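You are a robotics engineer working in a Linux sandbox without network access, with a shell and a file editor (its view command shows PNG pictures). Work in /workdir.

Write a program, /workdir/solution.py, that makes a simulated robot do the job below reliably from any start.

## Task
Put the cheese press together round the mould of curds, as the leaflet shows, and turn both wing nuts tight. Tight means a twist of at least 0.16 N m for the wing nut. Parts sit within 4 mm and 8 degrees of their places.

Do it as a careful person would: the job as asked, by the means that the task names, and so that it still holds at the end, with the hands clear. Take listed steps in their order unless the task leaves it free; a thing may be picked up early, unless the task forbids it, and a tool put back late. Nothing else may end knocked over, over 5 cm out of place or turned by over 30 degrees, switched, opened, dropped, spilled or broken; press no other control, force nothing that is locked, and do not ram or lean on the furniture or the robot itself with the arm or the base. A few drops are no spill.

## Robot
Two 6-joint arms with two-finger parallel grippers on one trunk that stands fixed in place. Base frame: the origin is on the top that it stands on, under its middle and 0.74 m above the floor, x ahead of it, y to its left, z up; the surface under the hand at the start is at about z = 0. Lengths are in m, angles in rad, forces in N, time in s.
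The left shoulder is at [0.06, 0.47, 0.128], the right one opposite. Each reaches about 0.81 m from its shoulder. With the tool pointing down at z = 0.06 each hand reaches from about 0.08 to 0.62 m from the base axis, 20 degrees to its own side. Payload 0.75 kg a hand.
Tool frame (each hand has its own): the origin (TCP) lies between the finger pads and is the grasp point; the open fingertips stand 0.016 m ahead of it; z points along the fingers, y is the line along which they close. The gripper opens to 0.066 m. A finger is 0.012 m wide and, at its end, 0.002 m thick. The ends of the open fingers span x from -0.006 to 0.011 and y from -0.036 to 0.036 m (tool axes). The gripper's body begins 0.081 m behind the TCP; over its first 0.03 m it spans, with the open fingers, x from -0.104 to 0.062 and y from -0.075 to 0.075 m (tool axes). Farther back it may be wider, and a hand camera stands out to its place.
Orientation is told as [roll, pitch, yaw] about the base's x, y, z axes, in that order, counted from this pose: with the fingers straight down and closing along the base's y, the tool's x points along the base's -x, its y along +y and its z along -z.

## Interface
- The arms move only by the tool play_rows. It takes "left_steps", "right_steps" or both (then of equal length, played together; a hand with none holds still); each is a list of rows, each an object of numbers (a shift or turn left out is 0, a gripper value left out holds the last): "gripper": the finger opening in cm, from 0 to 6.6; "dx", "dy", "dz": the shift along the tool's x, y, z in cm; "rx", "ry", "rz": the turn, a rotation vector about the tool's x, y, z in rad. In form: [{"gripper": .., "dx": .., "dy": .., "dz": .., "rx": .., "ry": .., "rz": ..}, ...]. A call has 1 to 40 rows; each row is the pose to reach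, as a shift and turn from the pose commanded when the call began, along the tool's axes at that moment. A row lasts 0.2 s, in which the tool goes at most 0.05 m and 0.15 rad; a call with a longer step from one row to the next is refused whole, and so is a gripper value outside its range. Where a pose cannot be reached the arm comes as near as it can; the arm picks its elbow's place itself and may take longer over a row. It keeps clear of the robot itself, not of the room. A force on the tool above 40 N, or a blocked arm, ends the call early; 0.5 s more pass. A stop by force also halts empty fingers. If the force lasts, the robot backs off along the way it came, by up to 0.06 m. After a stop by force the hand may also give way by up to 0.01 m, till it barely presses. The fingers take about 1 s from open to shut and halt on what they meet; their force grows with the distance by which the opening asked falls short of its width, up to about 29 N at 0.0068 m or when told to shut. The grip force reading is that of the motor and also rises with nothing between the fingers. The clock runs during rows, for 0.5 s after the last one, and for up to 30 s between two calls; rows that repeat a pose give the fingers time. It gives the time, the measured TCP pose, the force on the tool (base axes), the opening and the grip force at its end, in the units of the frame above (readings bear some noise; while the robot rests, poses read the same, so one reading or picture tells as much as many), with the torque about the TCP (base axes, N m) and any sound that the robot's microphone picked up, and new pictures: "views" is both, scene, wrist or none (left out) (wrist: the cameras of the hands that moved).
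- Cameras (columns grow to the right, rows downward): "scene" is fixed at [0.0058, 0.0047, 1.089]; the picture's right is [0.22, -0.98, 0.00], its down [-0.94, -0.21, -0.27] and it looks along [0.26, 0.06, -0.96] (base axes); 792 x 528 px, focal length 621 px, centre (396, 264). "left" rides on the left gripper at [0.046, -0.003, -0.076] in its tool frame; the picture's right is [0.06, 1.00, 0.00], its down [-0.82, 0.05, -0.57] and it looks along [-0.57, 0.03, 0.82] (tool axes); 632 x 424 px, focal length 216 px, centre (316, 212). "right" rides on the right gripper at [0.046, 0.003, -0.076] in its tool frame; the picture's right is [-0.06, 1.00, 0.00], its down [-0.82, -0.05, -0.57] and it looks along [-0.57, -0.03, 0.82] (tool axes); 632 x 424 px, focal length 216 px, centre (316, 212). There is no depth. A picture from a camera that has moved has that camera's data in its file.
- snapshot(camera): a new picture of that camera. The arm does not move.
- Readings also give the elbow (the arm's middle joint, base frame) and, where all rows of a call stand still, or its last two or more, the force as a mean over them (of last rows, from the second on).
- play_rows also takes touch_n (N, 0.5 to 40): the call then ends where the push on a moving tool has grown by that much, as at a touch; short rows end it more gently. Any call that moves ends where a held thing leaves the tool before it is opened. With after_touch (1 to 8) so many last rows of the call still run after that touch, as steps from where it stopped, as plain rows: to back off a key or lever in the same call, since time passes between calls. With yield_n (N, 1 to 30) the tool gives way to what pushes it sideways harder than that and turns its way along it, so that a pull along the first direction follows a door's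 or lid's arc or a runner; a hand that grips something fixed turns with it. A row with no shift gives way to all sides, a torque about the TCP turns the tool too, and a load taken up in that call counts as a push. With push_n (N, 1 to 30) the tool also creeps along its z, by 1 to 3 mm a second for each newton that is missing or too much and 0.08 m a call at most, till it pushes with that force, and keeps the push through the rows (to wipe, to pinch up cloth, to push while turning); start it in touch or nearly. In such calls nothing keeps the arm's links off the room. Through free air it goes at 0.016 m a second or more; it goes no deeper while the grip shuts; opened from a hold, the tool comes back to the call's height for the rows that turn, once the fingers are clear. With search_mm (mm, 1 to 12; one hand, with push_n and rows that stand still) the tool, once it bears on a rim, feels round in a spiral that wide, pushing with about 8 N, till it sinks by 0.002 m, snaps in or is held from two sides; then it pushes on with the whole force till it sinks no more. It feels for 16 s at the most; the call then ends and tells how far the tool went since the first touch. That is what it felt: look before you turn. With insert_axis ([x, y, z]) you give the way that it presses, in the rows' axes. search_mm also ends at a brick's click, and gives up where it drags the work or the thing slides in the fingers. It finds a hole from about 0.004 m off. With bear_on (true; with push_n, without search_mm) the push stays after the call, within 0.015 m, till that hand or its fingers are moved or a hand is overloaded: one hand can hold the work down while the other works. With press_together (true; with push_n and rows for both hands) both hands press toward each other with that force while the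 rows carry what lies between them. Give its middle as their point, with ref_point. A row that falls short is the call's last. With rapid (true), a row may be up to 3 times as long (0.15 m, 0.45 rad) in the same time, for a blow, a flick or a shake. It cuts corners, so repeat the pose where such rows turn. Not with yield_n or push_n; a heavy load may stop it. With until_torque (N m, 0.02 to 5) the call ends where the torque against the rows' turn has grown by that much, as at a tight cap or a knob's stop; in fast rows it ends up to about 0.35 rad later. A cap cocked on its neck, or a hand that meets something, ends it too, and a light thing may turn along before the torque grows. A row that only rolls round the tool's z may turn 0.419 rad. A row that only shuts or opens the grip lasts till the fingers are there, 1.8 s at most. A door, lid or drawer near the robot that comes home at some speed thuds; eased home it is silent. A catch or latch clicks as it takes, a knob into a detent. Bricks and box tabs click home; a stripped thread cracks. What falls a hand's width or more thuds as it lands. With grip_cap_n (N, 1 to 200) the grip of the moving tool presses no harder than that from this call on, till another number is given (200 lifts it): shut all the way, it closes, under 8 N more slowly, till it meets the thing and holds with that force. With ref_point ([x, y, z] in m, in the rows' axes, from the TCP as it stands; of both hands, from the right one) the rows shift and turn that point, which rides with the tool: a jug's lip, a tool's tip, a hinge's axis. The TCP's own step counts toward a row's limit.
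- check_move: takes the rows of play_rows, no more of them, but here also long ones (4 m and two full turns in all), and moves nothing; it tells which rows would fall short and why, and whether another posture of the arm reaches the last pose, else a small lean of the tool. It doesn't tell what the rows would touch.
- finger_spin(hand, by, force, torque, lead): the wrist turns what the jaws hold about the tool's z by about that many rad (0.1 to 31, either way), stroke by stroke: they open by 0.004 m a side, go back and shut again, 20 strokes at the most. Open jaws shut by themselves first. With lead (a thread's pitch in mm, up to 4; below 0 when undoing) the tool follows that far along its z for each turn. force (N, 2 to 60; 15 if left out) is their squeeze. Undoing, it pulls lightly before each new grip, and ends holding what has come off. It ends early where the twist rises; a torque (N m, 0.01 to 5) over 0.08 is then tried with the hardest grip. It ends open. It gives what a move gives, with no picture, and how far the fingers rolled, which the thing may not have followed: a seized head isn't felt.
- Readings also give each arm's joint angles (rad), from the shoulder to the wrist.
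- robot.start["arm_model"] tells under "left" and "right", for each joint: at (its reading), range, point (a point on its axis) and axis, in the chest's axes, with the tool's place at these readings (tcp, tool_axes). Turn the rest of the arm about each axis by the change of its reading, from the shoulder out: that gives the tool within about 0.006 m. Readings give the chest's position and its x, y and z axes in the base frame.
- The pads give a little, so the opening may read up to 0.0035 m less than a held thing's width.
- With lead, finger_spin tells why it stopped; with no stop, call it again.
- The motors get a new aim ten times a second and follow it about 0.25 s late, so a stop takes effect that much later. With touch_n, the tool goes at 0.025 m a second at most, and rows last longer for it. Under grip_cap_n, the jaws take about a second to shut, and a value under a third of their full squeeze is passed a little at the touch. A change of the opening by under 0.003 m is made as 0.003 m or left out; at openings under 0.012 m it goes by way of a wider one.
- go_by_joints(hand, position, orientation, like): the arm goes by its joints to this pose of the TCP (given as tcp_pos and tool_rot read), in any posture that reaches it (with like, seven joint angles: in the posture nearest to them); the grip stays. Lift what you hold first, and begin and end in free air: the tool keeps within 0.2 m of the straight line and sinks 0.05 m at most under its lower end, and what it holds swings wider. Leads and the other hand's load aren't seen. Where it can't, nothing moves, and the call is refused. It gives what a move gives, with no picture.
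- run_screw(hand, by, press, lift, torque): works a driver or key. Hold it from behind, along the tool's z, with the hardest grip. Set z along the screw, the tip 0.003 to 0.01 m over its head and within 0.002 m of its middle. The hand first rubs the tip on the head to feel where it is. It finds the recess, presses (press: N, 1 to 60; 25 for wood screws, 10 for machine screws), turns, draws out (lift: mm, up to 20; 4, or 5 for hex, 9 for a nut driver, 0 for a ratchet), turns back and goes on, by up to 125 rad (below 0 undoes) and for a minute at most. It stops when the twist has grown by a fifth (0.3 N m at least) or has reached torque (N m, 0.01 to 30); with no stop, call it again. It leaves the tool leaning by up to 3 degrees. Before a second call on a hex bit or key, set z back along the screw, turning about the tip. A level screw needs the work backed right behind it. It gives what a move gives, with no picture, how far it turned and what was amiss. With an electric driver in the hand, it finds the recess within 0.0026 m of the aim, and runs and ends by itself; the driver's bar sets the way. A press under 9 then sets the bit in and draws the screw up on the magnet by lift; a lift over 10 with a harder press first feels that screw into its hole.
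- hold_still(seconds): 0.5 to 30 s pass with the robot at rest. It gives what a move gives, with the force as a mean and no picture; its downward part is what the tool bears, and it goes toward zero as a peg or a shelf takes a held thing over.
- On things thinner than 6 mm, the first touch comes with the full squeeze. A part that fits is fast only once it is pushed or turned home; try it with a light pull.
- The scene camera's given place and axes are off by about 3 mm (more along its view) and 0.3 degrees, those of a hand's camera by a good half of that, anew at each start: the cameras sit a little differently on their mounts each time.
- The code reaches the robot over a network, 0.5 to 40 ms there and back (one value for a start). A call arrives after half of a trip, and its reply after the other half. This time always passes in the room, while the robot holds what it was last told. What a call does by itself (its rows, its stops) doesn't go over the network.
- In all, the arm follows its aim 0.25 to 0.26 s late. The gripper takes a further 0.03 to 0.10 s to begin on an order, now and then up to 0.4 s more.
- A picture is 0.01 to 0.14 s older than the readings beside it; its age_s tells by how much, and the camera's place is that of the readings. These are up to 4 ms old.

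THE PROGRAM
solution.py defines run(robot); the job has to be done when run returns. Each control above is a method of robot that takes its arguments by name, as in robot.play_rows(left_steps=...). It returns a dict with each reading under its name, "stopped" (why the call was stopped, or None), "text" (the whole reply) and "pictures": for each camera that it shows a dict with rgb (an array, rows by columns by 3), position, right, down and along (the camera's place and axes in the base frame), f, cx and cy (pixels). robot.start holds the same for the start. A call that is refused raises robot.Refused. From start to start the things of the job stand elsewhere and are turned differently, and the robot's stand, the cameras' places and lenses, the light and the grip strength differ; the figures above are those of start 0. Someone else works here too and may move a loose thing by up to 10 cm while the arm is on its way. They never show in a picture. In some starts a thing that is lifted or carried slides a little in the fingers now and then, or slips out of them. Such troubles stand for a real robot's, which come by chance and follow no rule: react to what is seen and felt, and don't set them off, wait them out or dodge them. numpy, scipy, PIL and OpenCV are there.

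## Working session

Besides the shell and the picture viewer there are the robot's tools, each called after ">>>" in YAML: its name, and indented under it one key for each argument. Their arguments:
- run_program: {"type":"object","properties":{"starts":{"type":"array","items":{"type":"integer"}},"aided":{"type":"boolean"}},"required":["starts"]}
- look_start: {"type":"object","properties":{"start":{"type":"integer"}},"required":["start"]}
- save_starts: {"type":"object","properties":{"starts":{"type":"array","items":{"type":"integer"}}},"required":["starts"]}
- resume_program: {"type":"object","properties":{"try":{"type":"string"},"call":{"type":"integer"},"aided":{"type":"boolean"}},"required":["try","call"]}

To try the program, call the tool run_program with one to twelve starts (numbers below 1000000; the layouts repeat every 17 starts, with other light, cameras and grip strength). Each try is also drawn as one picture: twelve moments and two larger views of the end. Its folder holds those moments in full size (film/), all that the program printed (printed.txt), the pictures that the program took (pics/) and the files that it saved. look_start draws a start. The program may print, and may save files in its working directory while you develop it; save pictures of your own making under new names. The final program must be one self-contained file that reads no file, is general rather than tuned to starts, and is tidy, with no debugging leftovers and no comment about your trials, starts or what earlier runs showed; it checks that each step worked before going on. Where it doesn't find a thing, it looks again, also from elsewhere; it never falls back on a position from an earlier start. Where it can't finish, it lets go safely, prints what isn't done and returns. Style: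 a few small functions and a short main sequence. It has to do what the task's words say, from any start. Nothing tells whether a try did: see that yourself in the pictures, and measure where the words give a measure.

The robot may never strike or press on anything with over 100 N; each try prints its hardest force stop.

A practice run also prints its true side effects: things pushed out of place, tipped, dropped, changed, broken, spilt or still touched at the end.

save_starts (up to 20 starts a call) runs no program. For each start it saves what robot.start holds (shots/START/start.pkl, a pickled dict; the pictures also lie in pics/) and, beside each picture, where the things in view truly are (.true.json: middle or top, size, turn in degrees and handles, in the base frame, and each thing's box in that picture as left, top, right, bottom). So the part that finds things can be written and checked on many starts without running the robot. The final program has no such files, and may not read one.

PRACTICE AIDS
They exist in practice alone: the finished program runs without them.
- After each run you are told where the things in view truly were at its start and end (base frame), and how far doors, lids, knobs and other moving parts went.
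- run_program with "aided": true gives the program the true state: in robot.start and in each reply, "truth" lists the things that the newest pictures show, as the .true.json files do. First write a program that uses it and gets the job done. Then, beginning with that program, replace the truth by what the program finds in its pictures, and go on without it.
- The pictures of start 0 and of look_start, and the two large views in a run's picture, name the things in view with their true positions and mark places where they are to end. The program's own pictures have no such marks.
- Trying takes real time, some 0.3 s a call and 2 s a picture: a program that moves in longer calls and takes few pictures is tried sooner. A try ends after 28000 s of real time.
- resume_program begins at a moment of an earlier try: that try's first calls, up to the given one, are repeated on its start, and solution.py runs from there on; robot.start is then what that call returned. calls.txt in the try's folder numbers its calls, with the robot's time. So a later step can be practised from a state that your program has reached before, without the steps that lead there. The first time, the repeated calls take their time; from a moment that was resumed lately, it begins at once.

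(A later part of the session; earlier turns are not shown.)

```bash
cd /workdir && cat src/g_survey.py src/h_handle.py
```

```text
# ---------------------------------------------------------------- finding the parts

def on_side(height, length):
    """The pose of a part that lies with its axis at that height and its middle over the origin (mm)."""
    return pose([0, length / 2 * MM, height * MM], turn(X * np.pi / 2))


def end_over_end(length):
    return pose(Z * length * MM, turn(X * np.pi))


STANDING, LYING = np.eye(4), on_side(7.8, 22)
TIPPED = pose(R=turn(X * 29 * DEG)) @ LYING  # a lying nut may tip onto both of its wings, or roll onto one
ROLLED = [LYING @ upright(0, roll * DEG) for roll in (-17, 17)]
FLAT, ON_EDGE = on_side(4.1, 68), on_side(12, 68) @ upright(0, np.pi / 2)
# How each part is known on the table: its main colour, the height at which that shows (mm), how it may rest
# and what it stands in.  A second guise is looked for only once the part has been handled.
Guise = namedtuple("Guise", "colour height rests stand", defaults=([STANDING], []))
GUISES = {
    "base": [Guise("wood", 30)], "bar": [Guise("wood", 20)], "mould": [Guise("white", 60)],
    "dish": [Guise("blue", 15)], "tray": [Guise("tin", 5)], "follower": [Guise("wood", 12)],
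    "gauge": [Guise("dark wood", 12, [pose([0, 0.026, 0.002])], HOLDER), Guise("cream", 12, [FLAT, ON_EDGE])],
    "block": [Guise("dark wood", 30), Guise("dark wood", 30, [on_side(24, 34)])],
    "spring": [Guise("red", 22, [STANDING, on_side(9.5, 30)])], "collar": [Guise("brass", 8)],
    "nut": [Guise("steel", 10, [LYING, STANDING]), Guise("steel", 10, [TIPPED, *ROLLED])],
}
PAIRS = ("spring", "collar", "nut")
STEEP, SLANTED = (1.15, 1.55), (0.7, 1.05)
CELL = 0.003
TABLE = np.moveaxis(np.mgrid[-0.12:0.66:CELL, -0.6:0.6:CELL, 0:1][..., 0], 0, -1)
ON_TABLE = np.array([5 * MM, 5 * MM, 1 * MM, 0.25 * DEG, 0.25 * DEG, 7 * DEG])


def from_above(view, colour, height):
    """How well each spot of a grid over the table, at that height, matches a colour."""
    pixels, depth = view.project(TABLE + height * Z)
    return sample(view.likeness(colour), pixels) * view.shows(pixels) * (depth > 0.05) * (depth < 0.0025 * view.f)


def guesses(view, kind, guise, count=8):
    """For the spots where a part's plan stands out most from the table, its poses there, the best first."""
    like, table = (from_above(view, name, guise.height * MM).astype(np.float32) for name in (guise.colour, "table"))
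    poses, scores = [], []
    for rest in guise.rests:
        for yaw in range(0, 1 if kind in ROUND and lean(rest) == 0 else 360, 12):
            poses.append(upright([0, 0, 0], yaw * DEG) @ rest)
            plan = np.zeros((101, 101), np.float32)
            for solid in SHAPES[kind] + guise.stand:
                if solid.colour == guise.colour:
                    cv2.fillConvexPoly(plan, cv2.convexHull(np.int32(apply(poses[-1], solid.corners)[:, 1::-1] / CELL + 50.5)), 1)
            rim = cv2.dilate(plan, np.ones((11, 11))) - cv2.dilate(plan, np.ones((3, 3)))
            contrast = cv2.filter2D(like, -1, plan / plan.sum() - rim / rim.sum())
            scores.append(contrast * (0.1 + cv2.filter2D(table, -1, rim / rim.sum())))
    scores = np.dstack(scores)
    best = scores.max(2)
    peaks = np.argwhere((best == cv2.dilate(best, np.ones((13, 13)))) & (best > 0.03))
    return [[moved(poses[n], TABLE[i, j]) for n in np.argsort(-scores[i, j])]
            for i, j in sorted(peaks, key=lambda ij: -best[tuple(ij)])[:count]]


def silhouette(view, shape, T):
    """A mask of the pixels that a shape covers, leaving out what stands high on it."""
    mask = np.zeros(view.size[::-1], np.uint8)
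    for solid in shape:
        pixels, depth = view.project(apply(T, solid.corners))
        if depth.min() > 0.02 and solid.corners[:, 2].min() < 0.03:
            cv2.fillConvexPoly(mask, cv2.convexHull(np.rint(pixels * 8).astype(np.int32)), 1, shift=3)
    return mask


def standing_out(view, shape, T, colour, others=()):
    """From 0 to 1, how well a shape shows in its colours, or else that one, unhidden and with table round it."""
    mask, depth = silhouette(view, shape, T), view.project(T[:3, 3])[1]
    width = int(np.clip(0.006 * view.f / depth, 2, 12))
    x, y, across, down = cv2.boundingRect(mask)
    corner = np.maximum([y - 2 * width, x - 2 * width], 0)
    mask = mask[corner[0]:y + down + 2 * width, corner[1]:x + across + 2 * width]
    near, far = (cv2.dilate(mask, cv2.getStructuringElement(cv2.MORPH_ELLIPSE, (k * width + 1,) * 2)) for k in (2, 4))
    inside, around = (corner + np.argwhere(area)[::1 + area.sum() // 700] for area in (mask > 0, far > near))
    if min(len(inside), len(around)) < 12:
        return 0.0
    shown = (view.cast(inside[:, ::-1], view.hiders(others))[0] > depth - 0.02).mean()
    free = np.isinf(view.cast(around[:, ::-1], others)[0]) * (1 - view.likeness("black")[tuple(around.T)])
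    table = (view.likeness("table")[tuple(around.T)] * free).sum() / max(free.sum(), 0.6 * len(around))
    own = view.cast(inside[:, ::-1], [(shape, T)])[1]
    like = [view.likeness(colour if name in (None, "table") else name)[row, column] for name, (row, column) in zip(own, inside)]
    return shown * (np.mean(like) * table) ** 0.5


def is_gone(view, part):
    """Whether a view shows mostly bare table where a part was, and right beside that."""
    masks = [silhouette(view, part.shape, moved(part.T, shift)) > 0 for shift in [0 * Z, *ring(6, 0)[::4] * MM]]
    return all(mask.any() and view.likeness("table")[mask].mean() > 0.55 for mask in masks)


def slid(T, seen):
    """Pose T slid and turned on the table to where it was seen."""
    step = change(T, seen)
    return moved(T, step[:3] * [1, 1, 0], Z * step[5])


def sightings(room, view, kind, guise):
    """Where a view shows a part in this guise on a free spot of the table, as (score, pose)."""
    shape, lies = SHAPES[kind] + guise.stand, lean(guise.rests[0]) > 0
    others = room.things() + [(CAMERA_POST[:1], np.eye(4))]
    taken = Obstacles([thing for thing in room.fixed + others if (thing[0], kind) != (HOLDER, "gauge")], table=False)
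    for poses in guesses(view, kind, guise):
        if lies:
            poses.sort(key=lambda T: -standing_out(view, shape, T, guise.colour))
        for T in poses[:10 if lies else 3] if taken.distance(poses[0][None, :3, 3]) > 0 else []:
            reach = 0.012 * view.f / view.project(T[:3, 3])[1]
            fit = locate(view, shape, T, ON_TABLE, reach, others, slide=True)
            yield fit.support * fit.weakest * standing_out(view, shape, fit.T, guise.colour, others), slid(T, fit.T)


def missing(room, kind):
    return 1 + (kind in PAIRS) - sum(part.kind == kind for part in room.parts)


def notice(room, view, kind, least=0.1, ruled_out=()):
    """Adds the missing parts of a kind that a view shows, and returns them; a hand's view has to pin them down."""
    guises = GUISES[kind][:1 + (kind == room.handled)] if missing(room, kind) else []
    found, new = [sighting for guise in guises for sighting in sightings(room, view, kind, guise)], []
    for score, T in sorted(found, key=lambda sighting: -sighting[0]):
        apart = all(norm(T[:2, 3] - P[:2, 3]) > 0.035 for P in [*ruled_out, *(part.T for part in room.loose(kind))])
        part = score > least and apart and missing(room, kind) and Part(kind, wings_level(kind, T))
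        if part and (view is room.scene or pin_down(room, view, part)):
            new.append(part)
            room.parts.append(part)
            note_seen(room, view, part, score)
            if kind == "gauge" != room.handled:
                room.fixed = [thing for thing in room.fixed if thing[0] is not HOLDER] + [(HOLDER, T)]
    return new


def find_leaflet(view):
    """The middle of the leaflet's foot: where a leaning sheet fits best that is white inside and not round about."""
    def whiteness(points):
        pixels = view.project(places[:, None] + np.array(points) * MM)[0]
        return (sample(view.likeness("white"), pixels) * view.shows(pixels)).mean(1)

    places, across = TABLE[::2, ::2].reshape(-1, 3), range(-200, 201, 20)
    inside = whiteness([(z / 2, y, z) for z in (8, 20, 60, 120) for y in across])
    outside = whiteness([(-10, y, 0) for y in across] + [(z / 2, y, z) for z in range(10, 130, 12) for y in (-225, 225)])
    return upright(places[(inside - outside).argmax()])


def overview(room):
    """The scene camera's view with both arms out of the way."""
    room.park(*room.arms)
    picture = room.robot.snapshot(camera="scene")["pictures"]["scene"]
    hands = [thing for arm in room.arms for thing in arm.shapes()]
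    room.scene = View(picture, room.scene_error @ camera_pose(picture), hands)
    return room.scene


def viewpoints(room, arm, point, rises, distances):
    """Clear hand poses from which the camera shows a point, from within these elevations and distances."""
    obstacles = room.obstacles(arm)
    for _ in range(4000):
        side, dip, roll, rise, distance = room.random.uniform(*np.c_[[-np.pi, np.pi], [0.2, 0.62], [-0.4, 0.4], rises, distances])
        R = turn(Z * side) @ turn(Y * (np.pi / 2 + rise)) @ turn(Z * (roll - np.pi / 2))
        T = pose(point - distance * R[:, 2], R @ turn(-X * dip)) @ inv(arm.mount)
        if arm.strain(T) < 2.2 and obstacles.distance(arm.body(T, OPEN)) >= 0.03:
            yield T


def close_looks(room, point, distance, elevations=(STEEP, SLANTED), along=Z):
    """Views of a point on the table, roughly along a line, one from each range of elevations that an arm gets to."""
    for rises in elevations:
        for arm in sorted(room.arms, key=lambda arm: norm(arm.shoulder - point)):
            room.park(arm.other)
            poses = (T for T in viewpoints(room, arm, point, rises, (distance, distance + 0.06))
                     if abs(unit((T @ arm.mount)[:3, 3] - point) @ along) > 0.55)
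            if room.travel_to_any(arm, sorted(itertools.islice(poses, 8), key=arm.strain)):
                yield arm.look()
                break


def wings_level(kind, T):
    """Pose T; a lying nut counts as level, which is how the fingers roll it."""
    return T @ upright(0, -np.arctan2(*T[2, :2])) if kind == "nut" and lean(T) > 45 * DEG else T


def near_poses(part):
    """The poses that are easily taken for a loose part's."""
    poses = [part.T]
    if part.kind == "nut" and lean(part.T) > 45 * DEG:
        spot = part.T @ inv(LYING if lean(part.T) < 105 * DEG else TIPPED)
        poses = [spot @ rest for rest in (LYING, TIPPED, *ROLLED)]
    yaws = (0, -15, 15, -30, 30) if part.kind == "nut" else (0,)
    return [moved(T, spin=Z * yaw * DEG) for T in poses for yaw in yaws]


def pin_down(room, view, part):
    """Corrects the place of a part on the table by a near view; tells whether it showed well.

    From low down, a nut shows only that it is there, not just how it lies.
    """
    others = room.things(part) + [thing for thing in room.fixed if thing[0] is HOLDER]
    fits = [(locate(view, part.shape, T, ON_TABLE, reach, others), T) for T in near_poses(part) for reach in (20, 0)]
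    fit, T = max(fits, key=lambda found: found[0].support - 0.24 * abs(lean(found[1]) - lean(part.T)))
    note("pick", None, view, part, fit)
    shows = fit.support > 0.52 and (fit.weakest > 0.3 or part.kind == "gauge")
    if shows and (part.kind != "nut" or unit((view.T - part.T)[:3, 3])[2] > 0.55):
        part.T = wings_level(part.kind, slid(T, part.adopted(fit.T)))
    return shows


def inspect(room, part):
    """Finds a loose part anew from near by; returns what is found of its kind there."""
    others = [other for other in room.parts if other is not part]
    for view in close_looks(room, part.T[:3, 3], 0.15 + 0.5 * part.size):
        room.parts = others.copy()
        if found := notice(room, view, part.kind, 0.3 if part.kind in PAIRS else 0.2):
            return found
        room.parts.append(part)
    room.parts = others
    return []


def is_reversed(view, part):
    """Whether a view shows the block's socket or the gauge's blank end where the top should be."""
    def light(points):
        return sample(view.light, view.project(apply(part.T, points * MM))[0][None])

    eye = apply(inv(part.T), view.T[:3, 3])
    if part.kind == "block":
        middle, rim = (np.median(light(ring(radius, 34 * (eye[2] > 0)))) for radius in (8, 18))
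        return (middle < 0.55 * rim) == (eye[2] > 0)
    patch = np.array(list(itertools.product(range(-8, 9), [4.1 * np.sign(eye[1])], range(-6, 7))))
    return np.std(light(patch + 11 * Z)) > np.std(light(patch + 57 * Z))


def tell_ends(room, part):
    """Finds which end is the top of a part that may have turned over, by the block's end or the gauge's face."""
    middle, facing = apply(part.T, part.skin.mean(0)), part.T[:3, 2 if part.kind == "block" else 1]
    for view in close_looks(room, middle, 0.16, [(0.5, 1.0)] * 4, facing):
        if pin_down(room, view, part):
            if is_reversed(view, part):
                part.T = part.T @ end_over_end(np.ptp(part.skin[:, 2]) / MM)
            say("   ends", part.T[:3, 2])
            return
    raise Setback("it does not show which way up the %s lies" % part.kind)


def find(room, kind):
    """The loose parts of a kind, each checked from near by; while one is missing, the whole table is searched."""
    ruled_out, places = [], list(itertools.product((0.02, 0.22, 0.42), (-0.4, -0.14, 0.14, 0.4)))
    for place in [None, None, *places, None]:
        for _ in range(3):
            for part in [part for part in room.loose(kind) if not part.checked]:
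                found = inspect(room, part)
                ruled_out += [] if found else [part.T]
                for new in found:
                    new.checked = norm(new.T[:3, 3] - part.T[:3, 3]) < 0.04
        if not missing(room, kind):
            break
        if place is None:
            notice(room, overview(room), kind, 0.05, ruled_out)
        elif view := next(close_looks(room, np.array([*place, 0]), 0.27), None):
            notice(room, view, kind, 0.2)
    for part in room.loose(kind):
        if kind == room.handled == "block" or (kind == "gauge" and lean(part.T) > 45 * DEG):
            tell_ends(room, part)
    return room.loose(kind)


def find_press(room, view, T):
    """The pose of the base, with all that is fitted on it, in a view; it may have been moved from pose T."""
    press = joined(room.fitted(), np.eye(4))
    for reach, yaws in ((0, [0]), (90, range(-84, 91, 12))):
        fits = [locate(view, press, moved(T, spin=Z * yaw * DEG), ON_TABLE, reach, slide=True) for yaw in yaws]
        best = max(fits, key=lambda fit: fit.support * fit.weakest)
        say("   press in scene", mm(change(T, best.T)), "%.2f/%.2f" % (best.support, best.weakest), level=2)
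        if best.weakest > 0.4:
            return levelled(best.T, 0)
    raise Setback("the base cannot be found")


def has_moved(A, B, slack=1):
    return norm(change(A, B)[[0, 1, 5]] / [4 * MM, 4 * MM, 2 * DEG]) > slack


def look_round(room):
    """Checks from above that all things are where they were, and finds those that are not."""
< truncated lines 287-479 >
...r carry in carries(starts, ends)[:8]:
            if has_way(room, part, carry, HOVER if stops else rise):
                return carry, not stops
        ends = stopovers(room, part, ends)
    raise Setback("no way is found to bring the %s to its place" % part.kind)


# ---------------------------------------------------------------- picking up and putting down

IN_HAND = np.array([2 * MM] * 3 + [3 * DEG] * 3)


def in_hand(room, arm):
    """Checks by the hand's own camera how the part lies in the fingers; a clear change is taken over."""
    part, view = arm.held, arm.look()
    others = room.things(part)
    as_taken = refine([view], [Fit(part.shape, part.T, IN_HAND)], others)
    fit = locate(view, part.shape, part.T, IN_HAND, 14, others)
    note("in hand", arm, view, part, fit, level=2)
    if fit.weakest > 0.5 and fit.support > as_taken.support + 0.08:
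        arm.grasp = inv(arm.hand) @ part.adopted(fit.T)


def check_grip(arm, width, name, spare=4 * MM):
    say("gap", arm.gap, width, level=2)
    if not 0.95 * width - 2 * MM < arm.gap < width + spare:
        raise Setback("the %s is not in the fingers as it should be" % name)


def reach_round(arm, part, hand, grip):
    """Lowers the open fingers round a part, to that hand pose."""
    arm.settle(moved(hand, Z * 0.018), 1.2 * MM)
    left = arm.sink(moved(hand, -Z * grip.beyond), 3 * MM) - grip.beyond
    if left > 4.5 * MM:
        raise Setback("the fingers do not get round the %s" % part.kind)
    if grip.beyond:
        arm.relax()
    arm.settle(moved(hand, Z * max(left, -grip.beyond)), 0.7 * MM, tries=5)
    say("at grasp", mm(change(arm.hand, hand)), level=2)


def take(arm, part, hand, grip, rise=HOVER):
    """Grips a part with the hand at that pose, and lifts it."""
    reach_round(arm, part, hand, grip)
    arm.grasp = inv(arm.hand) @ part.T
    arm.grasp[1, 3] = (inv(hand) @ part.T)[1, 3]
    arm.set_gap(0.0)
    check_grip(arm, grip.width, part.kind, grip.spare)
    arm.held = part
    arm.go(moved(arm.hand, Z * rise), 0.01)
    check_grip(arm, grip.width, part.kind, grip.spare)


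def pick(room, part, carry):
    """Takes a part off the table."""
    arm, on_part = carry.arm, inv(part.T) @ carry.start
    room.travel(arm, moved(carry.start, Z * HOVER), carry.grip.opening)
    for _ in range(2):
        if not pin_down(room, arm.look(), part) or abs(lean(part.T @ on_part) - lean(carry.start)) > 10 * DEG:
            raise Setback("the %s does not lie as it did" % part.kind)
        arm.go(moved(part.T @ on_part, Z * 0.02))
    part.origin, room.handled = part.T, part.kind
    take(arm, part, part.T @ on_part, carry.grip)


def let_go(arm):
    """Opens the fingers and takes them up and away."""
    arm.relax()
    arm.held = None
    arm.set_gap(min(OPEN, arm.gap + 0.014))
    arm.go(moved(arm.hand, Z * HOVER), 0.01)


def set_down(room, arm, T):
    """Puts the held part down on the table at pose T."""
    part, hand = arm.held, T @ inv(arm.grasp)
    room.travel(arm, moved(hand, Z * HOVER))
    arm.go(moved(hand, Z * 0.012))
    arm.sink(moved(hand, -Z * 0.003), 2 * MM)
    part.T, part.checked = T, False
    let_go(arm)


def put_aside(room, arm):
    """Puts the held part back where it came from, or else on any free place; it may have slid up between the fingers."""
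    part, slid_up = arm.held, 7 * MM * Z
    room.park(arm.other)
    obstacles = Obstacles(room.fixed + room.things(part), table=False)
    for T in itertools.chain([part.origin], itertools.islice(free_places(room, part), 100)):
        hands = [moved(T @ twist @ inv(arm.grasp), slid_up) for twist in turns(part.kind)]
        hand = best_hold(arm, obstacles, hands, arm.gap + 0.014, HOVER)[1]
        if hand is not None and room.route(arm, arm.hand, moved(hand, Z * HOVER - slid_up), arm.gap):
            return set_down(room, arm, moved(hand, -slid_up) @ arm.grasp)
    raise Setback("there is nowhere to put the %s down" % part.kind)


# ---------------------------------------------------------------- measuring on the press

SHAKE = np.repeat([3 * MM, 0.6 * DEG], 3)
ROUGH = np.array([4 * MM, 4 * MM, 3 * MM, 0.8 * DEG, 0.8 * DEG, 2 * DEG])
SEATED = np.array([1.2 * MM, 1.2 * MM, 0.5 * MM, 0.3 * DEG, 0.3 * DEG, 0.3 * DEG])
CARRIED = np.array([2.5 * MM, 2.5 * MM, 2 * MM, 1.2 * DEG, 1.2 * DEG, 1.5 * DEG])


def telling(room, camera, part):
    """What a camera would learn about where a part is relative to the base, as an information matrix."""
    own, base = (Outline(camera, p.shape, p.T, room.things(p)).linearise(camera, p.T)[1] for p in (part, room.base))
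    shift, eye = own[:, :3], np.vstack([own[:, 6:], base[:, 6:]])
    coupled = shift.T @ own[:, 6:]
    information = shift.T @ shift - coupled @ inv(eye.T @ eye + np.diag((2 * SHAKE) ** -2)) @ coupled.T
    ray = unit(part.T[:3, 3] - camera.T[:3, 3])
    across = np.eye(3) - np.outer(ray, ray)
    return across @ information @ across / 9 * (len(base) > 110)


def lookout(room, arm, part, known):
    """Moves an arm to where its camera adds most to what is known about a part's place, unless it is there."""
    def doubt(T):
        return np.trace(inv(known + telling(room, Camera(arm.lens, T @ arm.mount, arm.hiders(T)), part))[:2, :2])

    point, near = apply(part.T, part.skin.mean(0)) - 0.02 * Z, 0.11 + 0.4 * part.size
    poses = itertools.islice(viewpoints(room, arm, point, (0.1, 1.0), (near, near + 0.18)), 30)
    options, present = sorted(((doubt(T), T) for T in poses), key=lambda option: option[0]), doubt(arm.hand)
    say("   lookout", len(options), "now %.1f" % (present ** .5 * 1e3), np.array([d for d, _ in options[:4]]) ** .5 * 1e3, level=2)
    room.travel_to_any(arm, [T for doubt, T in options[:8] if doubt < 0.8 * present])


def press_view(room, arm, part, slack):
    """A look at the press near a part, with the camera's pose made to agree with it; None if it does not show.

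    Where the press shows farther from its known place than the slack allows, that place is corrected.
    """
    frame = [p for p in room.fitted() if p.kind in FRAME]
    view, others, pivot = arm.look(), room.things(*frame), pose(apply(inv(room.base.T), part.T[:3, 3]))
    shape, expected, fits = joined(frame, pivot), room.base.T @ pivot, []
    for reach in (0, 20, 45):
        fits.append(locate(view, shape, locate(view, shape, expected, ROUGH, reach, others).T, ROUGH, 0, others))
        if fits[-1].support > 0.82:
            break
    fit = max(fits, key=lambda fit: fit.support)
    say("   press in view", arm.side, slack, mm(change(expected, fit.T)), "%.2f/%.2f/%d" % (fit.support, fit.weakest, fit.count), len(fits), level=2)
    if fit.support < 0.6 or fit.count < 110:
        return None
    if has_moved(expected, fit.T, slack):
        room.move_base(levelled(fit.T, pivot[2, 3]) @ inv(pivot))
    view.T = room.base.T @ pivot @ inv(fit.T) @ view.T
    return view


def press_views(room, part):
    """Views of a part on or over the press: from the hand that holds it, and from two sides by the free arms."""
    room.things()
    free = sorted((arm for arm in room.arms if not arm.held), key=lambda arm: norm((arm.hand - part.T)[:3, 3]))
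    own = [press_view(room, arm, part, 0) for arm in room.arms if arm.held]
    views = [(view, inv(room.base.T) @ view.T) for view in own if view]
    wanted, known = len(views) + 2, np.diag(CARRIED[:3] ** -2)
    for arm in (free * 4)[:4]:
        lookout(room, arm, part, known)
        known = known + telling(room, Camera(arm.lens, arm.hand @ arm.mount, arm.hiders(arm.hand)), part)
        if view := press_view(room, arm, part, 2):
            views.append((view, inv(room.base.T) @ view.T))
        if len(views) == wanted:
            for view, on_base in views:
                view.T = room.base.T @ on_base
            return [view for view, _ in views]
    raise Setback("the base does not show where it should be")


def carried_fit(room, views, part):
    """The best fit of a part in several views; if the first is its own hand's, that tells little of its distance."""
    ray, others, fits = unit((part.T - views[0].T)[:3, 3]), room.things(part), []
    for farther in (0, -7 * MM, 7 * MM) if any(arm.held is part for arm in room.arms) else (0,):
        fit = Fit(part.shape, moved(part.T, farther * ray), CARRIED)
        search(views, fit, others)
        fits.append(refine(views, [fit], others))
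    return max(fits, key=lambda fit: fit.support + 0.04 * (fit is fits[0]))


def measure(room, part, least):
    """Finds how a part lies on or over the base, and the stack under it; tells whether that much of it showed."""
    views = press_views(room, part)
    parts = [p for p in room.fitted() if p is not part]
    fits = [Fit(p.shape, p.T, SEATED * (1e-3 if p is room.base else 1)) for p in parts] + [carried_fit(room, views, part)]
    for p, fit in zip(parts[1:], fits[1:]):
        search(views, fit, room.things(p))
    refine(views, fits, room.things(*parts, part), shake=SHAKE)
    note_all(room, views, parts + [part], fits)
    for p, fit in zip(parts, fits):
        if p.kind in STACK and fit.weakest > 0.55 and fit.count > 150:
            p.seat = levelled(inv(room.base.T) @ p.adopted(fit.T), p.seat[2, 3])
    room.move_base(room.base.T)
    if fits[-1].support < least:
        return False
    part.T = part.adopted(fits[-1].T)
    for arm in room.arms:
        if arm.held is part:
            arm.grasp = inv(arm.hand) @ part.T
    return True


# ---------------------------------------------------------------- fitting a part

PECKS = [np.zeros(3), *ring(1.8, 0)[::4] * MM]


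def lower(arm, entry, seated):
    """Lowers the held part through the hand poses at its guide's entry and at its seat; tells whether it got there.

    Wherever it comes to bear too soon, it is lifted a little and tried beside that spot.
    """
    depth, above = entry[2, 3] - seated[2, 3], 0.004
    for shift in PECKS:
        arm.settle(moved(entry, shift + Z * above), 0.7 * MM)
        left = arm.sink(moved(entry, shift - Z * 0.006), 1.5 * MM) + depth - 0.006
        if left < depth - 0.005:
            left = arm.sink(moved(seated, shift - Z * MM), 3 * MM) - MM
        say("   peck", shift[:2] * 1e3, "left %.1f" % (left * 1e3))
        if left < min(7.5 * MM, depth / 2):
            return True
        above = left - depth + 0.004
    return False


def holds_fast(arm):
    """Whether what the hand grips withstands a light pull upwards."""
    arm.relax()
    start, edges, rises = arm.hand, arm.edges, []
    for _ in range(2):
        arm.steer(moved(start, Z * 4.5 * MM))
        rises.append(arm.hand[2, 3] - start[2, 3])
        say("   pull", (arm.hand - start)[:3, 3] * 1e3, arm.force)
    arm.edges = edges
    return max(rises) < 3.3 * MM


def start_thread(arm, entry, seated):
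    """Sets the held nut on its rod and turns it, here and there, till the thread holds it; tells whether it does."""
    for shift in PECKS:
        arm.settle(moved(entry, shift + Z * 0.004), 0.5 * MM)
        arm.sink(moved(seated, shift - Z * 0.005), 1 * MM)
        say("   peck", shift[:2] * 1e3, "left %.1f" % (5 - arm.miss(seated)[2] * 1e3), arm.force)
        start = arm.aim[5]
        arm.roll(min(start, 0.3))
        arm.roll(arm.aim[5] + 2.4)
        say("   rolled", arm.force, arm.torque)
        if holds_fast(arm):
            return True
        arm.roll(start)
    return False


def lined_up(room, arm, planned, place, height):
    """The hand pose near the planned one that holds the part over a place on the base, at that height."""
    T = inv(room.base.T) @ planned @ arm.grasp
    yaw = bearing(T[:, 0]) - (wrap(bearing(T[:, 0]), np.pi) if arm.held.kind in ("bar", "gauge") else 0)
    return room.base.T @ upright([*place[:2, 3], height], yaw) @ inv(arm.grasp)


def insert(room, arm, planned, step):
    """Brings the held part to its seat."""
    part, guide = arm.held, next(part for part in room.fitted() if part.kind == step.guide)

    def at(height, place=None):
        return lined_up(room, arm, planned, guide.seat @ step.seat if place is None else place, height)

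    room.begun = part, step
    room.travel(arm, at(step.entry + HOVER))
    for _ in range(4):
        in_hand(room, arm)
        arm.go(at(step.entry + 0.012))
        arm.settle(at(step.entry + 0.009), 1.5 * MM)
        if measure(room, part, 0.4):
            report(room, arm)
            if part.kind == "nut":
                room.park(arm.other)
            if (start_thread if part.kind == "nut" else lower)(arm, at(step.entry), at(step.seat[2, 3], step.seat)):
                return
        room.things()
        arm.go(moved(arm.hand, Z * (step.entry + 0.025 - part.T[2, 3])), 0.01)
    raise Setback("the %s does not go in" % part.kind)


def on_seat(room, part, step):
    """The pose on the base at a step's seat, turned as the part is."""
    return upright(step.seat[:3, 3], bearing((inv(room.base.T) @ part.T)[:, 0]))


def count_as_fitted(room, part, seat):
    part.seat, room.begun = seat, None
    room.move_base(room.base.T)


def put_in(room, carry, step):
    """Seats the held part and lets go of it."""
    insert(room, carry.arm, carry.end, step)
    if step.kind != "nut":
        check_grip(carry.arm, carry.grip.width, step.kind)
    room.things()
    let_go(carry.arm)


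def rise_at(step):
    return step.entry - step.seat[2, 3] + HOVER


def seat_again(room, part, step):
    """Takes a part that sits badly on the press and seats it again."""
    starts, ends = (holds(room, part, T, rise_at(step), True) for T in (part.T, room.base.T @ step.seat))
    for carry in carries(starts, ends)[:6]:
        room.park(carry.arm.other)
        if room.route(carry.arm, carry.arm.hand, moved(carry.start, Z * HOVER), OPEN):
            room.travel(carry.arm, moved(carry.start, Z * HOVER), carry.grip.opening)
            take(carry.arm, part, carry.start, carry.grip, rise_at(step))
            return put_in(room, carry._replace(end=carry.start), step)
    raise Setback("the %s cannot be taken again" % part.kind)


def check_seat(room, part, step):
    """Looks at a part that was let go over its seat, and sees to it that it sits well."""
    room.parts += [] if part in room.parts else [part]
    for within in (2.5 * MM, 3.2 * MM, 4 * MM):
        part.T = room.base.T @ on_seat(room, part, step)
        if not (measure(room, part, 0.55) or measure(room, part, 0.5)):
            room.parts.remove(part)
            raise Setback("the %s does not show where it was put" % part.kind)
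        report(room, None, part)
        T = inv(room.base.T) @ part.T
        off = change(step.seat, T)
        if part.kind == "nut" or (norm(off[:2]) < within and abs(off[2]) < 3.5 * MM and lean(T) < 5 * DEG):
            return count_as_fitted(room, part, levelled(T, step.seat[2, 3]) if part.kind in STACK else on_seat(room, part, step))
        seat_again(room, part, step)
    raise Setback("the %s does not sit in its place" % part.kind)
```

```bash
cd /workdir && sed -n '/^def look_round/,$p' src/g_survey.py; sed -n '1,/picking up and putting down/p' src/h_handle.py
```

```text
def look_round(room):
    """Checks from above that all things are where they were, and finds those that are not."""
    view = overview(room)
    if room.base and has_moved(room.base.T, T := find_press(room, view, room.base.T)):
        room.move_base(T)
    for kind in GUISES:
        for part in room.loose(kind):
            part.checked = False
            if is_gone(view, part):
                room.parts.remove(part)
        notice(room, view, kind)


def survey(room):
    """Finds the leaflet and the base, and calibrates the arms and the scene camera on the base."""
    room.parts, room.base = [], None
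    room.fixed = [thing for thing in room.fixed if thing[0] is not LEAFLET] + [(LEAFLET, find_leaflet(overview(room)))]
    look_round(room)
    if not (room.loose("base") or find(room, "base")):
        raise Setback("the base cannot be found")
    room.base, = room.loose("base")
    room.base.seat = np.eye(4)
    room.base.T = before = find_press(room, overview(room), room.base.T)
    calibrate(room)
    if has_moved(before, find_press(room, overview(room), before)):
        raise Setback("the base was moved while the arms were being calibrated")
    room.scene_error = room.base.T @ inv(before) @ room.scene_error
    room.parts, room.home = [room.base], room.base.T


def take_stock(room):
    """Finds all loose parts, so that none of them is run into."""
    look_round(room)
    for kind in GUISES:
        find(room, kind)

# ---------------------------------------------------------------- planning how to carry a part

TILTS = (0, 12, 22, 32, 42, 52, 65, 78, -15, -30, -45, -55, -70)
LYING_TILTS = (0, 18, -18, 35, -35, 42, -42, 50, -50)
HOVER = 0.035
OWN_ROOM = 0.117  # the robot may refuse to bring a hand nearer than this to the axis of its arm's foot
HUB = 15.4 * MM
Carry = namedtuple("Carry", "cost arm grip start end")


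class Grip:
    """A way to hold a part, given in degrees and mm: the hand's tilt, the jaws' direction and place on the part,
    how low the fingertips go, how much of the fingers bears on it, its width there and the opening beforehand.
    All that is told for the part as it rests when it is taken.  It still holds with the jaws wider by spare."""

    def __init__(self, tilt, direction, x, y, low, depth, width, opening, bank=0, rest=STANDING, spare=4):
        height = low + depth / 2 * np.cos(tilt * DEG) + 4.9 * abs(np.sin(tilt * DEG))
        R = turn(X * bank * DEG) @ turn(-Y * tilt * DEG) @ DOWN
        on_part = inv(rest) @ upright([0, 0, 0], direction * DEG) @ pose(np.array([x, y, height]) * MM, R)
        self.T = on_part @ pose(np.array([-PAD_X, 0, depth / 2 - 16]) * MM)
        self.cost, self.lean = abs(x) / 80, lean(rest)
        self.width, self.spare, self.opening = width * MM, spare * MM, opening * MM
        self.beyond = 3 * MM if low < 1 else 0  # fingertips that have to reach the table feel for it


def tilted(*ways, tilts=TILTS):
    return [Grip(tilt, *numbers) for tilt in tilts for numbers in ways]


def lengthwise(towards_top, low, depth, width, opening, rest):
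    """Grips across a lying part, that far from its middle, with the hand tilted along it."""
    ways = [(side * 90, -side * towards_top, 0, low, depth, width, opening, 0, rest) for side in (1, -1)]
    return tilted(*ways, tilts=LYING_TILTS)


def by_a_wing(rest, tilts):
    """Grips across the width of either wing of a lying nut; across both wings it would roll out of the jaws."""
    ways = []
    for side, flip in itertools.product((1, -1), (0, np.pi)):
        middle, tip = apply(rest, np.array([[side * 15.6, 0, 16.5], [side * 20.1, 0, 25.4]]) * MM)
        direction = bearing(tip - middle) + flip
        x, y, _ = turn(-Z * direction) @ middle / MM
        ways.append((direction / DEG, x, y, 0.5, 10, 10.3, 26, 0, rest))
    return tilted(*ways, tilts=tilts)


# The grips with which each part is fitted.  A nut is held by its hub, on the wrist's axis, so that it can be turned.
GRIPS = {
    "tray": tilted(*((0, 0, side * 61.2, 3.5, 9, 3, 24, -side * 4.5) for side in (1, -1))),
    "dish": tilted(*((0, 0, side * 54.3, 12.5, 9.5, 3.5, 24) for side in (1, -1))),
    "mould": tilted(*((0, 0, side * 50.2, 56, 14, 3, 24) for side in (1, -1))),
    "follower": tilted((0, 0, 0, 14, 15, 26, 48)),
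    "block": tilted((0, 0, 0, 15, 18, 48, 66)),
    "bar": tilted(*((0, x, 0, 5, 15, 36, 48) for x in (0, -25, 25, -55, 55))),
    "gauge": tilted((0, 0, 0, 52, 16, 8, 30), (90, 0, 0, 52, 16, 24, 44))
    + lengthwise(22, 0.5, 8, 24, 44, FLAT) + lengthwise(22, 8, 16, 8, 30, ON_EDGE),
    "spring": tilted((0, 0, 0, 14, 16, 19, 36)),
    "collar": tilted((0, 0, 0, 1, 7, 25, 42)),
    "nut": [Grip(0, 0, -PAD_X, 0, 3.5, 7.3, HUB / MM, 36)],
}
# More grips, for righting or shifting a part that does not stand as it will on the press.
TABLE_GRIPS = {
    "block": lengthwise(7, 15, 18, 48, 66, on_side(24, 34))
    + tilted((0, 0, 0, 15, 18, 48, 66, 0, end_over_end(34)), tilts=LYING_TILTS),
    "spring": lengthwise(7, 2, 15, 19, 36, on_side(9.5, 30)),
    "nut": by_a_wing(LYING, LYING_TILTS) + by_a_wing(TIPPED, LYING_TILTS[:3])
    + tilted(*((90 - side * 90, 0, side * 5.3, 0.5, 10, 11.8, 32, 0, LYING, 9) for side in (1, -1)), tilts=LYING_TILTS),
}


def turns(kind, fitted=False):
    """The turns about its own axis that make no difference to a loose or a fitted part."""
    step = 15 if kind in ROUND or (kind == "nut" and fitted) else 180
    return [upright([0, 0, 0], angle * DEG) for angle in range(0, 360, step)]


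def best_hold(arm, obstacles, hands, opening, rise):
    """The cost of the best of some hand poses from which the hand can also rise that far, and that pose."""
    slants = [0.6 * (np.pi - lean(hand)) ** 2 + 0.25 * (hand[2, 0] > 0.1) for hand in hands]
    strains = [max(arm.strain(hand), arm.strain(moved(hand, Z * rise))) + slant for hand, slant in zip(hands, slants)]
    best = (np.inf, None)
    for n in np.argsort(strains):
        if strains[n] >= best[0]:
            break
        bodies = [arm.body(moved(hands[n], Z * rise * share), opening, False) for share in (0, 0.5, 1)]
        bulk = [body[:len(HAND_SKIN)] for body in bodies]
        room = min(*map(obstacles.distance, bulk), bulk[0][:, 2].min())
        to_foot = norm((bodies[0] - arm.shoulder).clip([-1, -1, 0]), axis=1).min()
        cost = strains[n] + 0.01 / max(room, 1e-6) + 120 * max(0, OWN_ROOM - to_foot)
        if room > 0.005 and cost < best[0] and bodies[0][:, 2].min() > 0 and min(map(obstacles.distance, bodies)) > 0.0015:
            best = (cost, hands[n])
    return best


def holds(room, part, T, rise=HOVER, fitted=False, among=None):
    """For each arm and grip that can hold a part at pose T, the cost and the hand's pose."""
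    nest = [p for p in room.parts if fitted and (part.kind, p.kind) in (("dish", "tray"), ("follower", "mould"))]
    obstacles, found = Obstacles(room.fixed + room.things(part, *nest), table=False), {}
    grips = GRIPS[part.kind] + ([] if fitted else TABLE_GRIPS.get(part.kind, []))
    for arm, grip in itertools.product(room.arms, grips) if among is None else among:
        cost, hand = best_hold(arm, obstacles, [T @ twist @ grip.T for twist in turns(part.kind, fitted)], grip.opening, rise)
        if hand is not None:
            found[arm, grip] = cost + grip.cost + room.failed.count((arm, grip)), hand
    return found


def pick_holds(room, part, T, among=None):
    """The holds with which a part that rests on the table at pose T can be picked up."""
    among = among or itertools.product(room.arms, GRIPS[part.kind] + TABLE_GRIPS.get(part.kind, []))
    return holds(room, part, T, among=[(arm, grip) for arm, grip in among if abs(grip.lean - lean(T)) < 10 * DEG])


def carries(starts, ends):
    """The ways to carry a part between two places, given its holds at both; the best first."""
    found = [Carry(starts[key][0] + 1.5 * ends[key][0], *key, starts[key][1], ends[key][1]) for key in starts if key in ends]
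    return sorted(found, key=lambda carry: carry.cost)


def free_places(room, part):
    """Poses in which a part may rest on bare table, well clear of everything."""
    obstacles = Obstacles(room.fixed + room.things(part), table=False)
    rests = [rest for guise in GUISES[part.kind] if not guise.stand for rest in guise.rests][:2]
    patch = np.vstack([ring(20 + share * part.size / MM, 0) for share in (0, 0.25, 0.5)]) * MM
    for n in range(3000):
        x, y, yaw = room.random.uniform([0.05, -0.38, -np.pi], [0.48, 0.38, np.pi])
        T = upright([x, y, 0], yaw) @ rests[n % len(rests)]
        table = sample(room.scene.likeness("table"), room.scene.project(patch + [x, y, 0])[0][None])
        if (table > 0.05).mean() > 0.93 and obstacles.distance(apply(T, part.skin)) > 0.035:
            yield T


def stopovers(room, part, ends):
    """The holds for putting a part down on the table where it can be taken anew and go on to these ends."""
    places = ((T, carries(pick_holds(room, part, T, ends), ends)) for T in itertools.islice(free_places(room, part), 400))
    found = {}
    for T, onward in itertools.islice(((T, onward) for T, onward in places if onward), 60 if part.kind == "nut" else 12):
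        for key, (cost, hand) in holds(room, part, T).items():
            if key not in found or cost + onward[0].cost < found[key][0]:
                found[key] = cost + onward[0].cost, hand
    return found


def has_way(room, part, carry, rise):
    """Whether the arm can get to a part, with a little to spare towards its own foot, and carry it on."""
    arm, above = carry.arm, moved(carry.start, Z * HOVER)
    spare = 4 * MM * unit((arm.shoulder - above[:3, 3]) * [1, 1, 0])
    way = room.route(arm, arm.hand, above, carry.grip.opening)
    if not (way and arm.accepts(way + [moved(above, spare), moved(carry.start, spare)], carry.grip.opening)):
        return False
    arm.held, arm.grasp, before = part, inv(carry.start) @ part.T, part.T
    way = room.route(arm, above, moved(carry.end, Z * rise), carry.grip.width)
    arm.held, part.T = None, before
    return bool(way)


def plan_carry(room, part, starts, ends, rise):
    """The best next carry of a part, and whether it goes all the way; otherwise it ends on the table."""
    for stops in range(3):
        for carry in carries(starts, ends)[:8]:
            if has_way(room, part, carry, HOVER if stops else rise):
                return carry, not stops
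        ends = stopovers(room, part, ends)
    raise Setback("no way is found to bring the %s to its place" % part.kind)


# ---------------------------------------------------------------- picking up and putting down
```

```bash
cd /workdir && python pics.py 056_start65 1231 1235 1266 1268 1272 1274 1309 1311 1314 1316 1372 1375; sed -n 1215,1240p runs/056_start65/calls.txt | tr '\n' ';'; cat src/k_main.py
```

```text
1215 2448.4 s play_rows;1216 2449.1 s play_rows;1217 2449.8 s play_rows;1218 2450.5 s play_rows;1219 2451.2 s play_rows;1220 2451.9 s play_rows;1221 2452.7 s play_rows;1222 2453.8 s play_rows;1223 2454.7 s play_rows;1224 2456.0 s play_rows;1225 2460.2 s play_rows;1226 2460.2 s snapshot;1227 2461.2 s play_rows;1228 2461.2 s snapshot;1229 2472.3 s play_rows;1230 2475.2 s play_rows;1231 2475.3 s snapshot;1232 2485.5 s play_rows;1233 2494.0 s play_rows;1234 2499.3 s play_rows;1235 2499.3 s snapshot;1236 2509.3 s play_rows;1237 2512.0 s play_rows;1238 2512.7 s play_rows;1239 2513.4 s play_rows;1240 2514.2 s play_rows;# ---------------------------------------------------------------- the job

Step = namedtuple("Step", "kind guide seat entry")
# The leaflet's order: each part, what guides it, where it sits on the base (x, z) and the height from which it is guided (mm).
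STEPS = [[Step(kind, guide, pose([x * MM, 0, z * MM]), entry * MM) for x in xs] for kind, guide, xs, z, entry in (
    ("tray", "base", [0], 30, 38), ("dish", "base", [0], 33, 43), ("mould", "dish", [0], 38, 55),
    ("follower", "mould", [0], 86, 108), ("block", "follower", [0], 98, 116), ("bar", "base", [0], 132, 199.2),
    ("gauge", "bar", [0], 132, 152), ("spring", "base", [88, -88], 152, 199.2),
    ("collar", "base", [88, -88], 182, 199.2), ("nut", "base", [88, -88], 198, 199.2))]


def is_done(room, step):
    return any(part.kind == step.kind and norm(part.seat[:2, 3] - step.seat[:2, 3]) < 0.03 for part in room.fitted())


def choose(room, parts, steps):
    """Pairs the loose parts with the open steps; returns the easiest pair and the part's holds at both places."""
    seats = [room.base.T @ step.seat for step in steps]
    starts = {part: pick_holds(room, part, part.T) for part in parts}
    ends = [holds(room, parts[0], seat, rise_at(step), True) for seat, step in zip(seats, steps)]

    def cost(pair):
        part, n = pair
        return min([carry.cost for carry in carries(starts[part], ends[n])] + [30 + norm((part.T - seats[n])[:2, 3])])

    pairings = [list(zip(parts, order)) for order in itertools.permutations(range(len(steps)), len(parts))]
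    part, n = min(min(pairings, key=lambda pairs: sum(map(cost, pairs))), key=cost)
    return part, steps[n], starts[part], ends[n]


def fetch(room, parts, steps):
    """Carries one of the parts to its seat; one that no grip takes all the way is put down elsewhere first."""
    room.park(*room.arms)
    part, step, starts, ends = choose(room, parts, steps)
    carry, all_the_way = plan_carry(room, part, starts, ends, rise_at(step))
    note_plan(part, carry, all_the_way)
    rest = carry.end @ inv(carry.start) @ part.T
    room.begun = None
    room.failed.append((carry.arm, carry.grip))
    pick(room, part, carry)
    if not all_the_way:
        set_down(room, carry.arm, rest)
    else:
        put_in(room, carry, step)
        if part.kind == "nut":
            count_as_fitted(room, part, on_seat(room, part, step))
        else:
            check_seat(room, part, step)
    room.failed.pop()


def fit_parts(room, steps):
    """Fits the parts of one kind.  One that was lost on its way and is not on the table may be on its seat."""
    kind = steps[0].kind
    for _ in range(4 * len(steps)):
        if not (steps := [step for step in steps if not is_done(room, step)]):
            return
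        look_round(room)
        parts = find(room, kind)
        if room.begun and missing(room, kind):
            check_seat(room, *room.begun)
        elif parts:
            fetch(room, parts, steps)
        else:
            raise Setback("no %s can be found" % kind)
        checkpoint(room, kind)
    raise Setback("the %s does not get to its place" % kind)


def start_nuts(room):
    """Starts both nuts on their rods, for which a hand has to be able to stand upright over each."""
    slide_press(room, out_of_reach, 0.02)
    fit_parts(room, STEPS[-1])


def get_ready(room):
    """Lifts both hands out of the way and finds where their cameras sit."""
    for arm in room.arms:
        inwards = unit((arm.shoulder - arm.hand[:3, 3]) * [1, 1, 0])
        arm.nudge(np.clip(0.275 - arm.hand[2, 3], 0.01, 0.055) * (Z + 0.75 * inwards))
        arm.reset(arm.posed(PARKED))
        arm.find_mount([arm.lens, arm.picture()])


def make_safe(room):
    """Draws the hands back from whatever they were doing, and puts down a loose part that is still held."""
    readings = room.robot.hold_still(seconds=1)
    for arm in sorted(room.arms, key=lambda arm: arm.held is not None):
        arm.take(readings)
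        room.things()
        part = arm.held
        over_press = part and norm((part.T - room.base.T)[:2, 3]) < 0.11
        on_rod = over_press and part.kind == "nut" and part.T[2, 3] < ROD_TOP + 0.01
        if part and arm.gap > SHUT and not (on_rod and holds_fast(arm)):
            arm.nudge(Z * np.clip(ROD_TOP + 0.03 - part.T[2, 3], MM, ROD_TOP if over_press else 0.02))
            arm.reset(arm.hand)
            put_aside(room, arm)
            room.begun = None
        elif not arm.parked:
            room.parts, arm.held = [p for p in room.parts if p is not part], None
            arm.set_gap(min(OPEN, arm.gap + 0.014))
            back = -0.03 * arm.hand[:3, 2]
            room_behind = Obstacles(room.fixed, table=False).distance(arm.body(moved(arm.hand, back), OPEN)) > 0.012
            arm.nudge(Z * 0.015 + back * room_behind)
            arm.reset(arm.hand)


def clear_off(room):
    make_safe(room)
    room.park(*room.arms)


def persist(room, action, *arguments):
    """Tries an action till it works, ten times at most; tells whether it did."""
    for attempt in range(10):
        try:
            if attempt:
                make_safe(room)
            action(room, *arguments)
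            checkpoint(room, action.__name__)
            return True
        except (Setback, room.robot.Refused, ValueError) as setback:
            print("Setback:", setback)
            note_setback(room)
    return False


JOBS = [("clear the view", get_ready), ("find the base", survey), ("find the parts", take_stock),
        *(("fit the %s%s" % (steps[0].kind, "s" * (len(steps) - 1)), fit_parts, steps) for steps in STEPS[:-1]),
        ("start the wing nuts", start_nuts), ("centre the mould", centre_mould), ("tighten the wing nuts", tighten),
        ("leave the press where it stood", slide_press, out_of_place, 0.037)]


def run(robot):
    room, left = Room(robot), JOBS.copy()
    while left and persist(room, *left[0][1:]):
        left.pop(0)
    if not persist(room, clear_off):
        left.append(("take the hands clear", clear_off))
    print("Not done: " + ", ".join(job[0] for job in left) if left else "The press is put together and both wing nuts are tight.")
```

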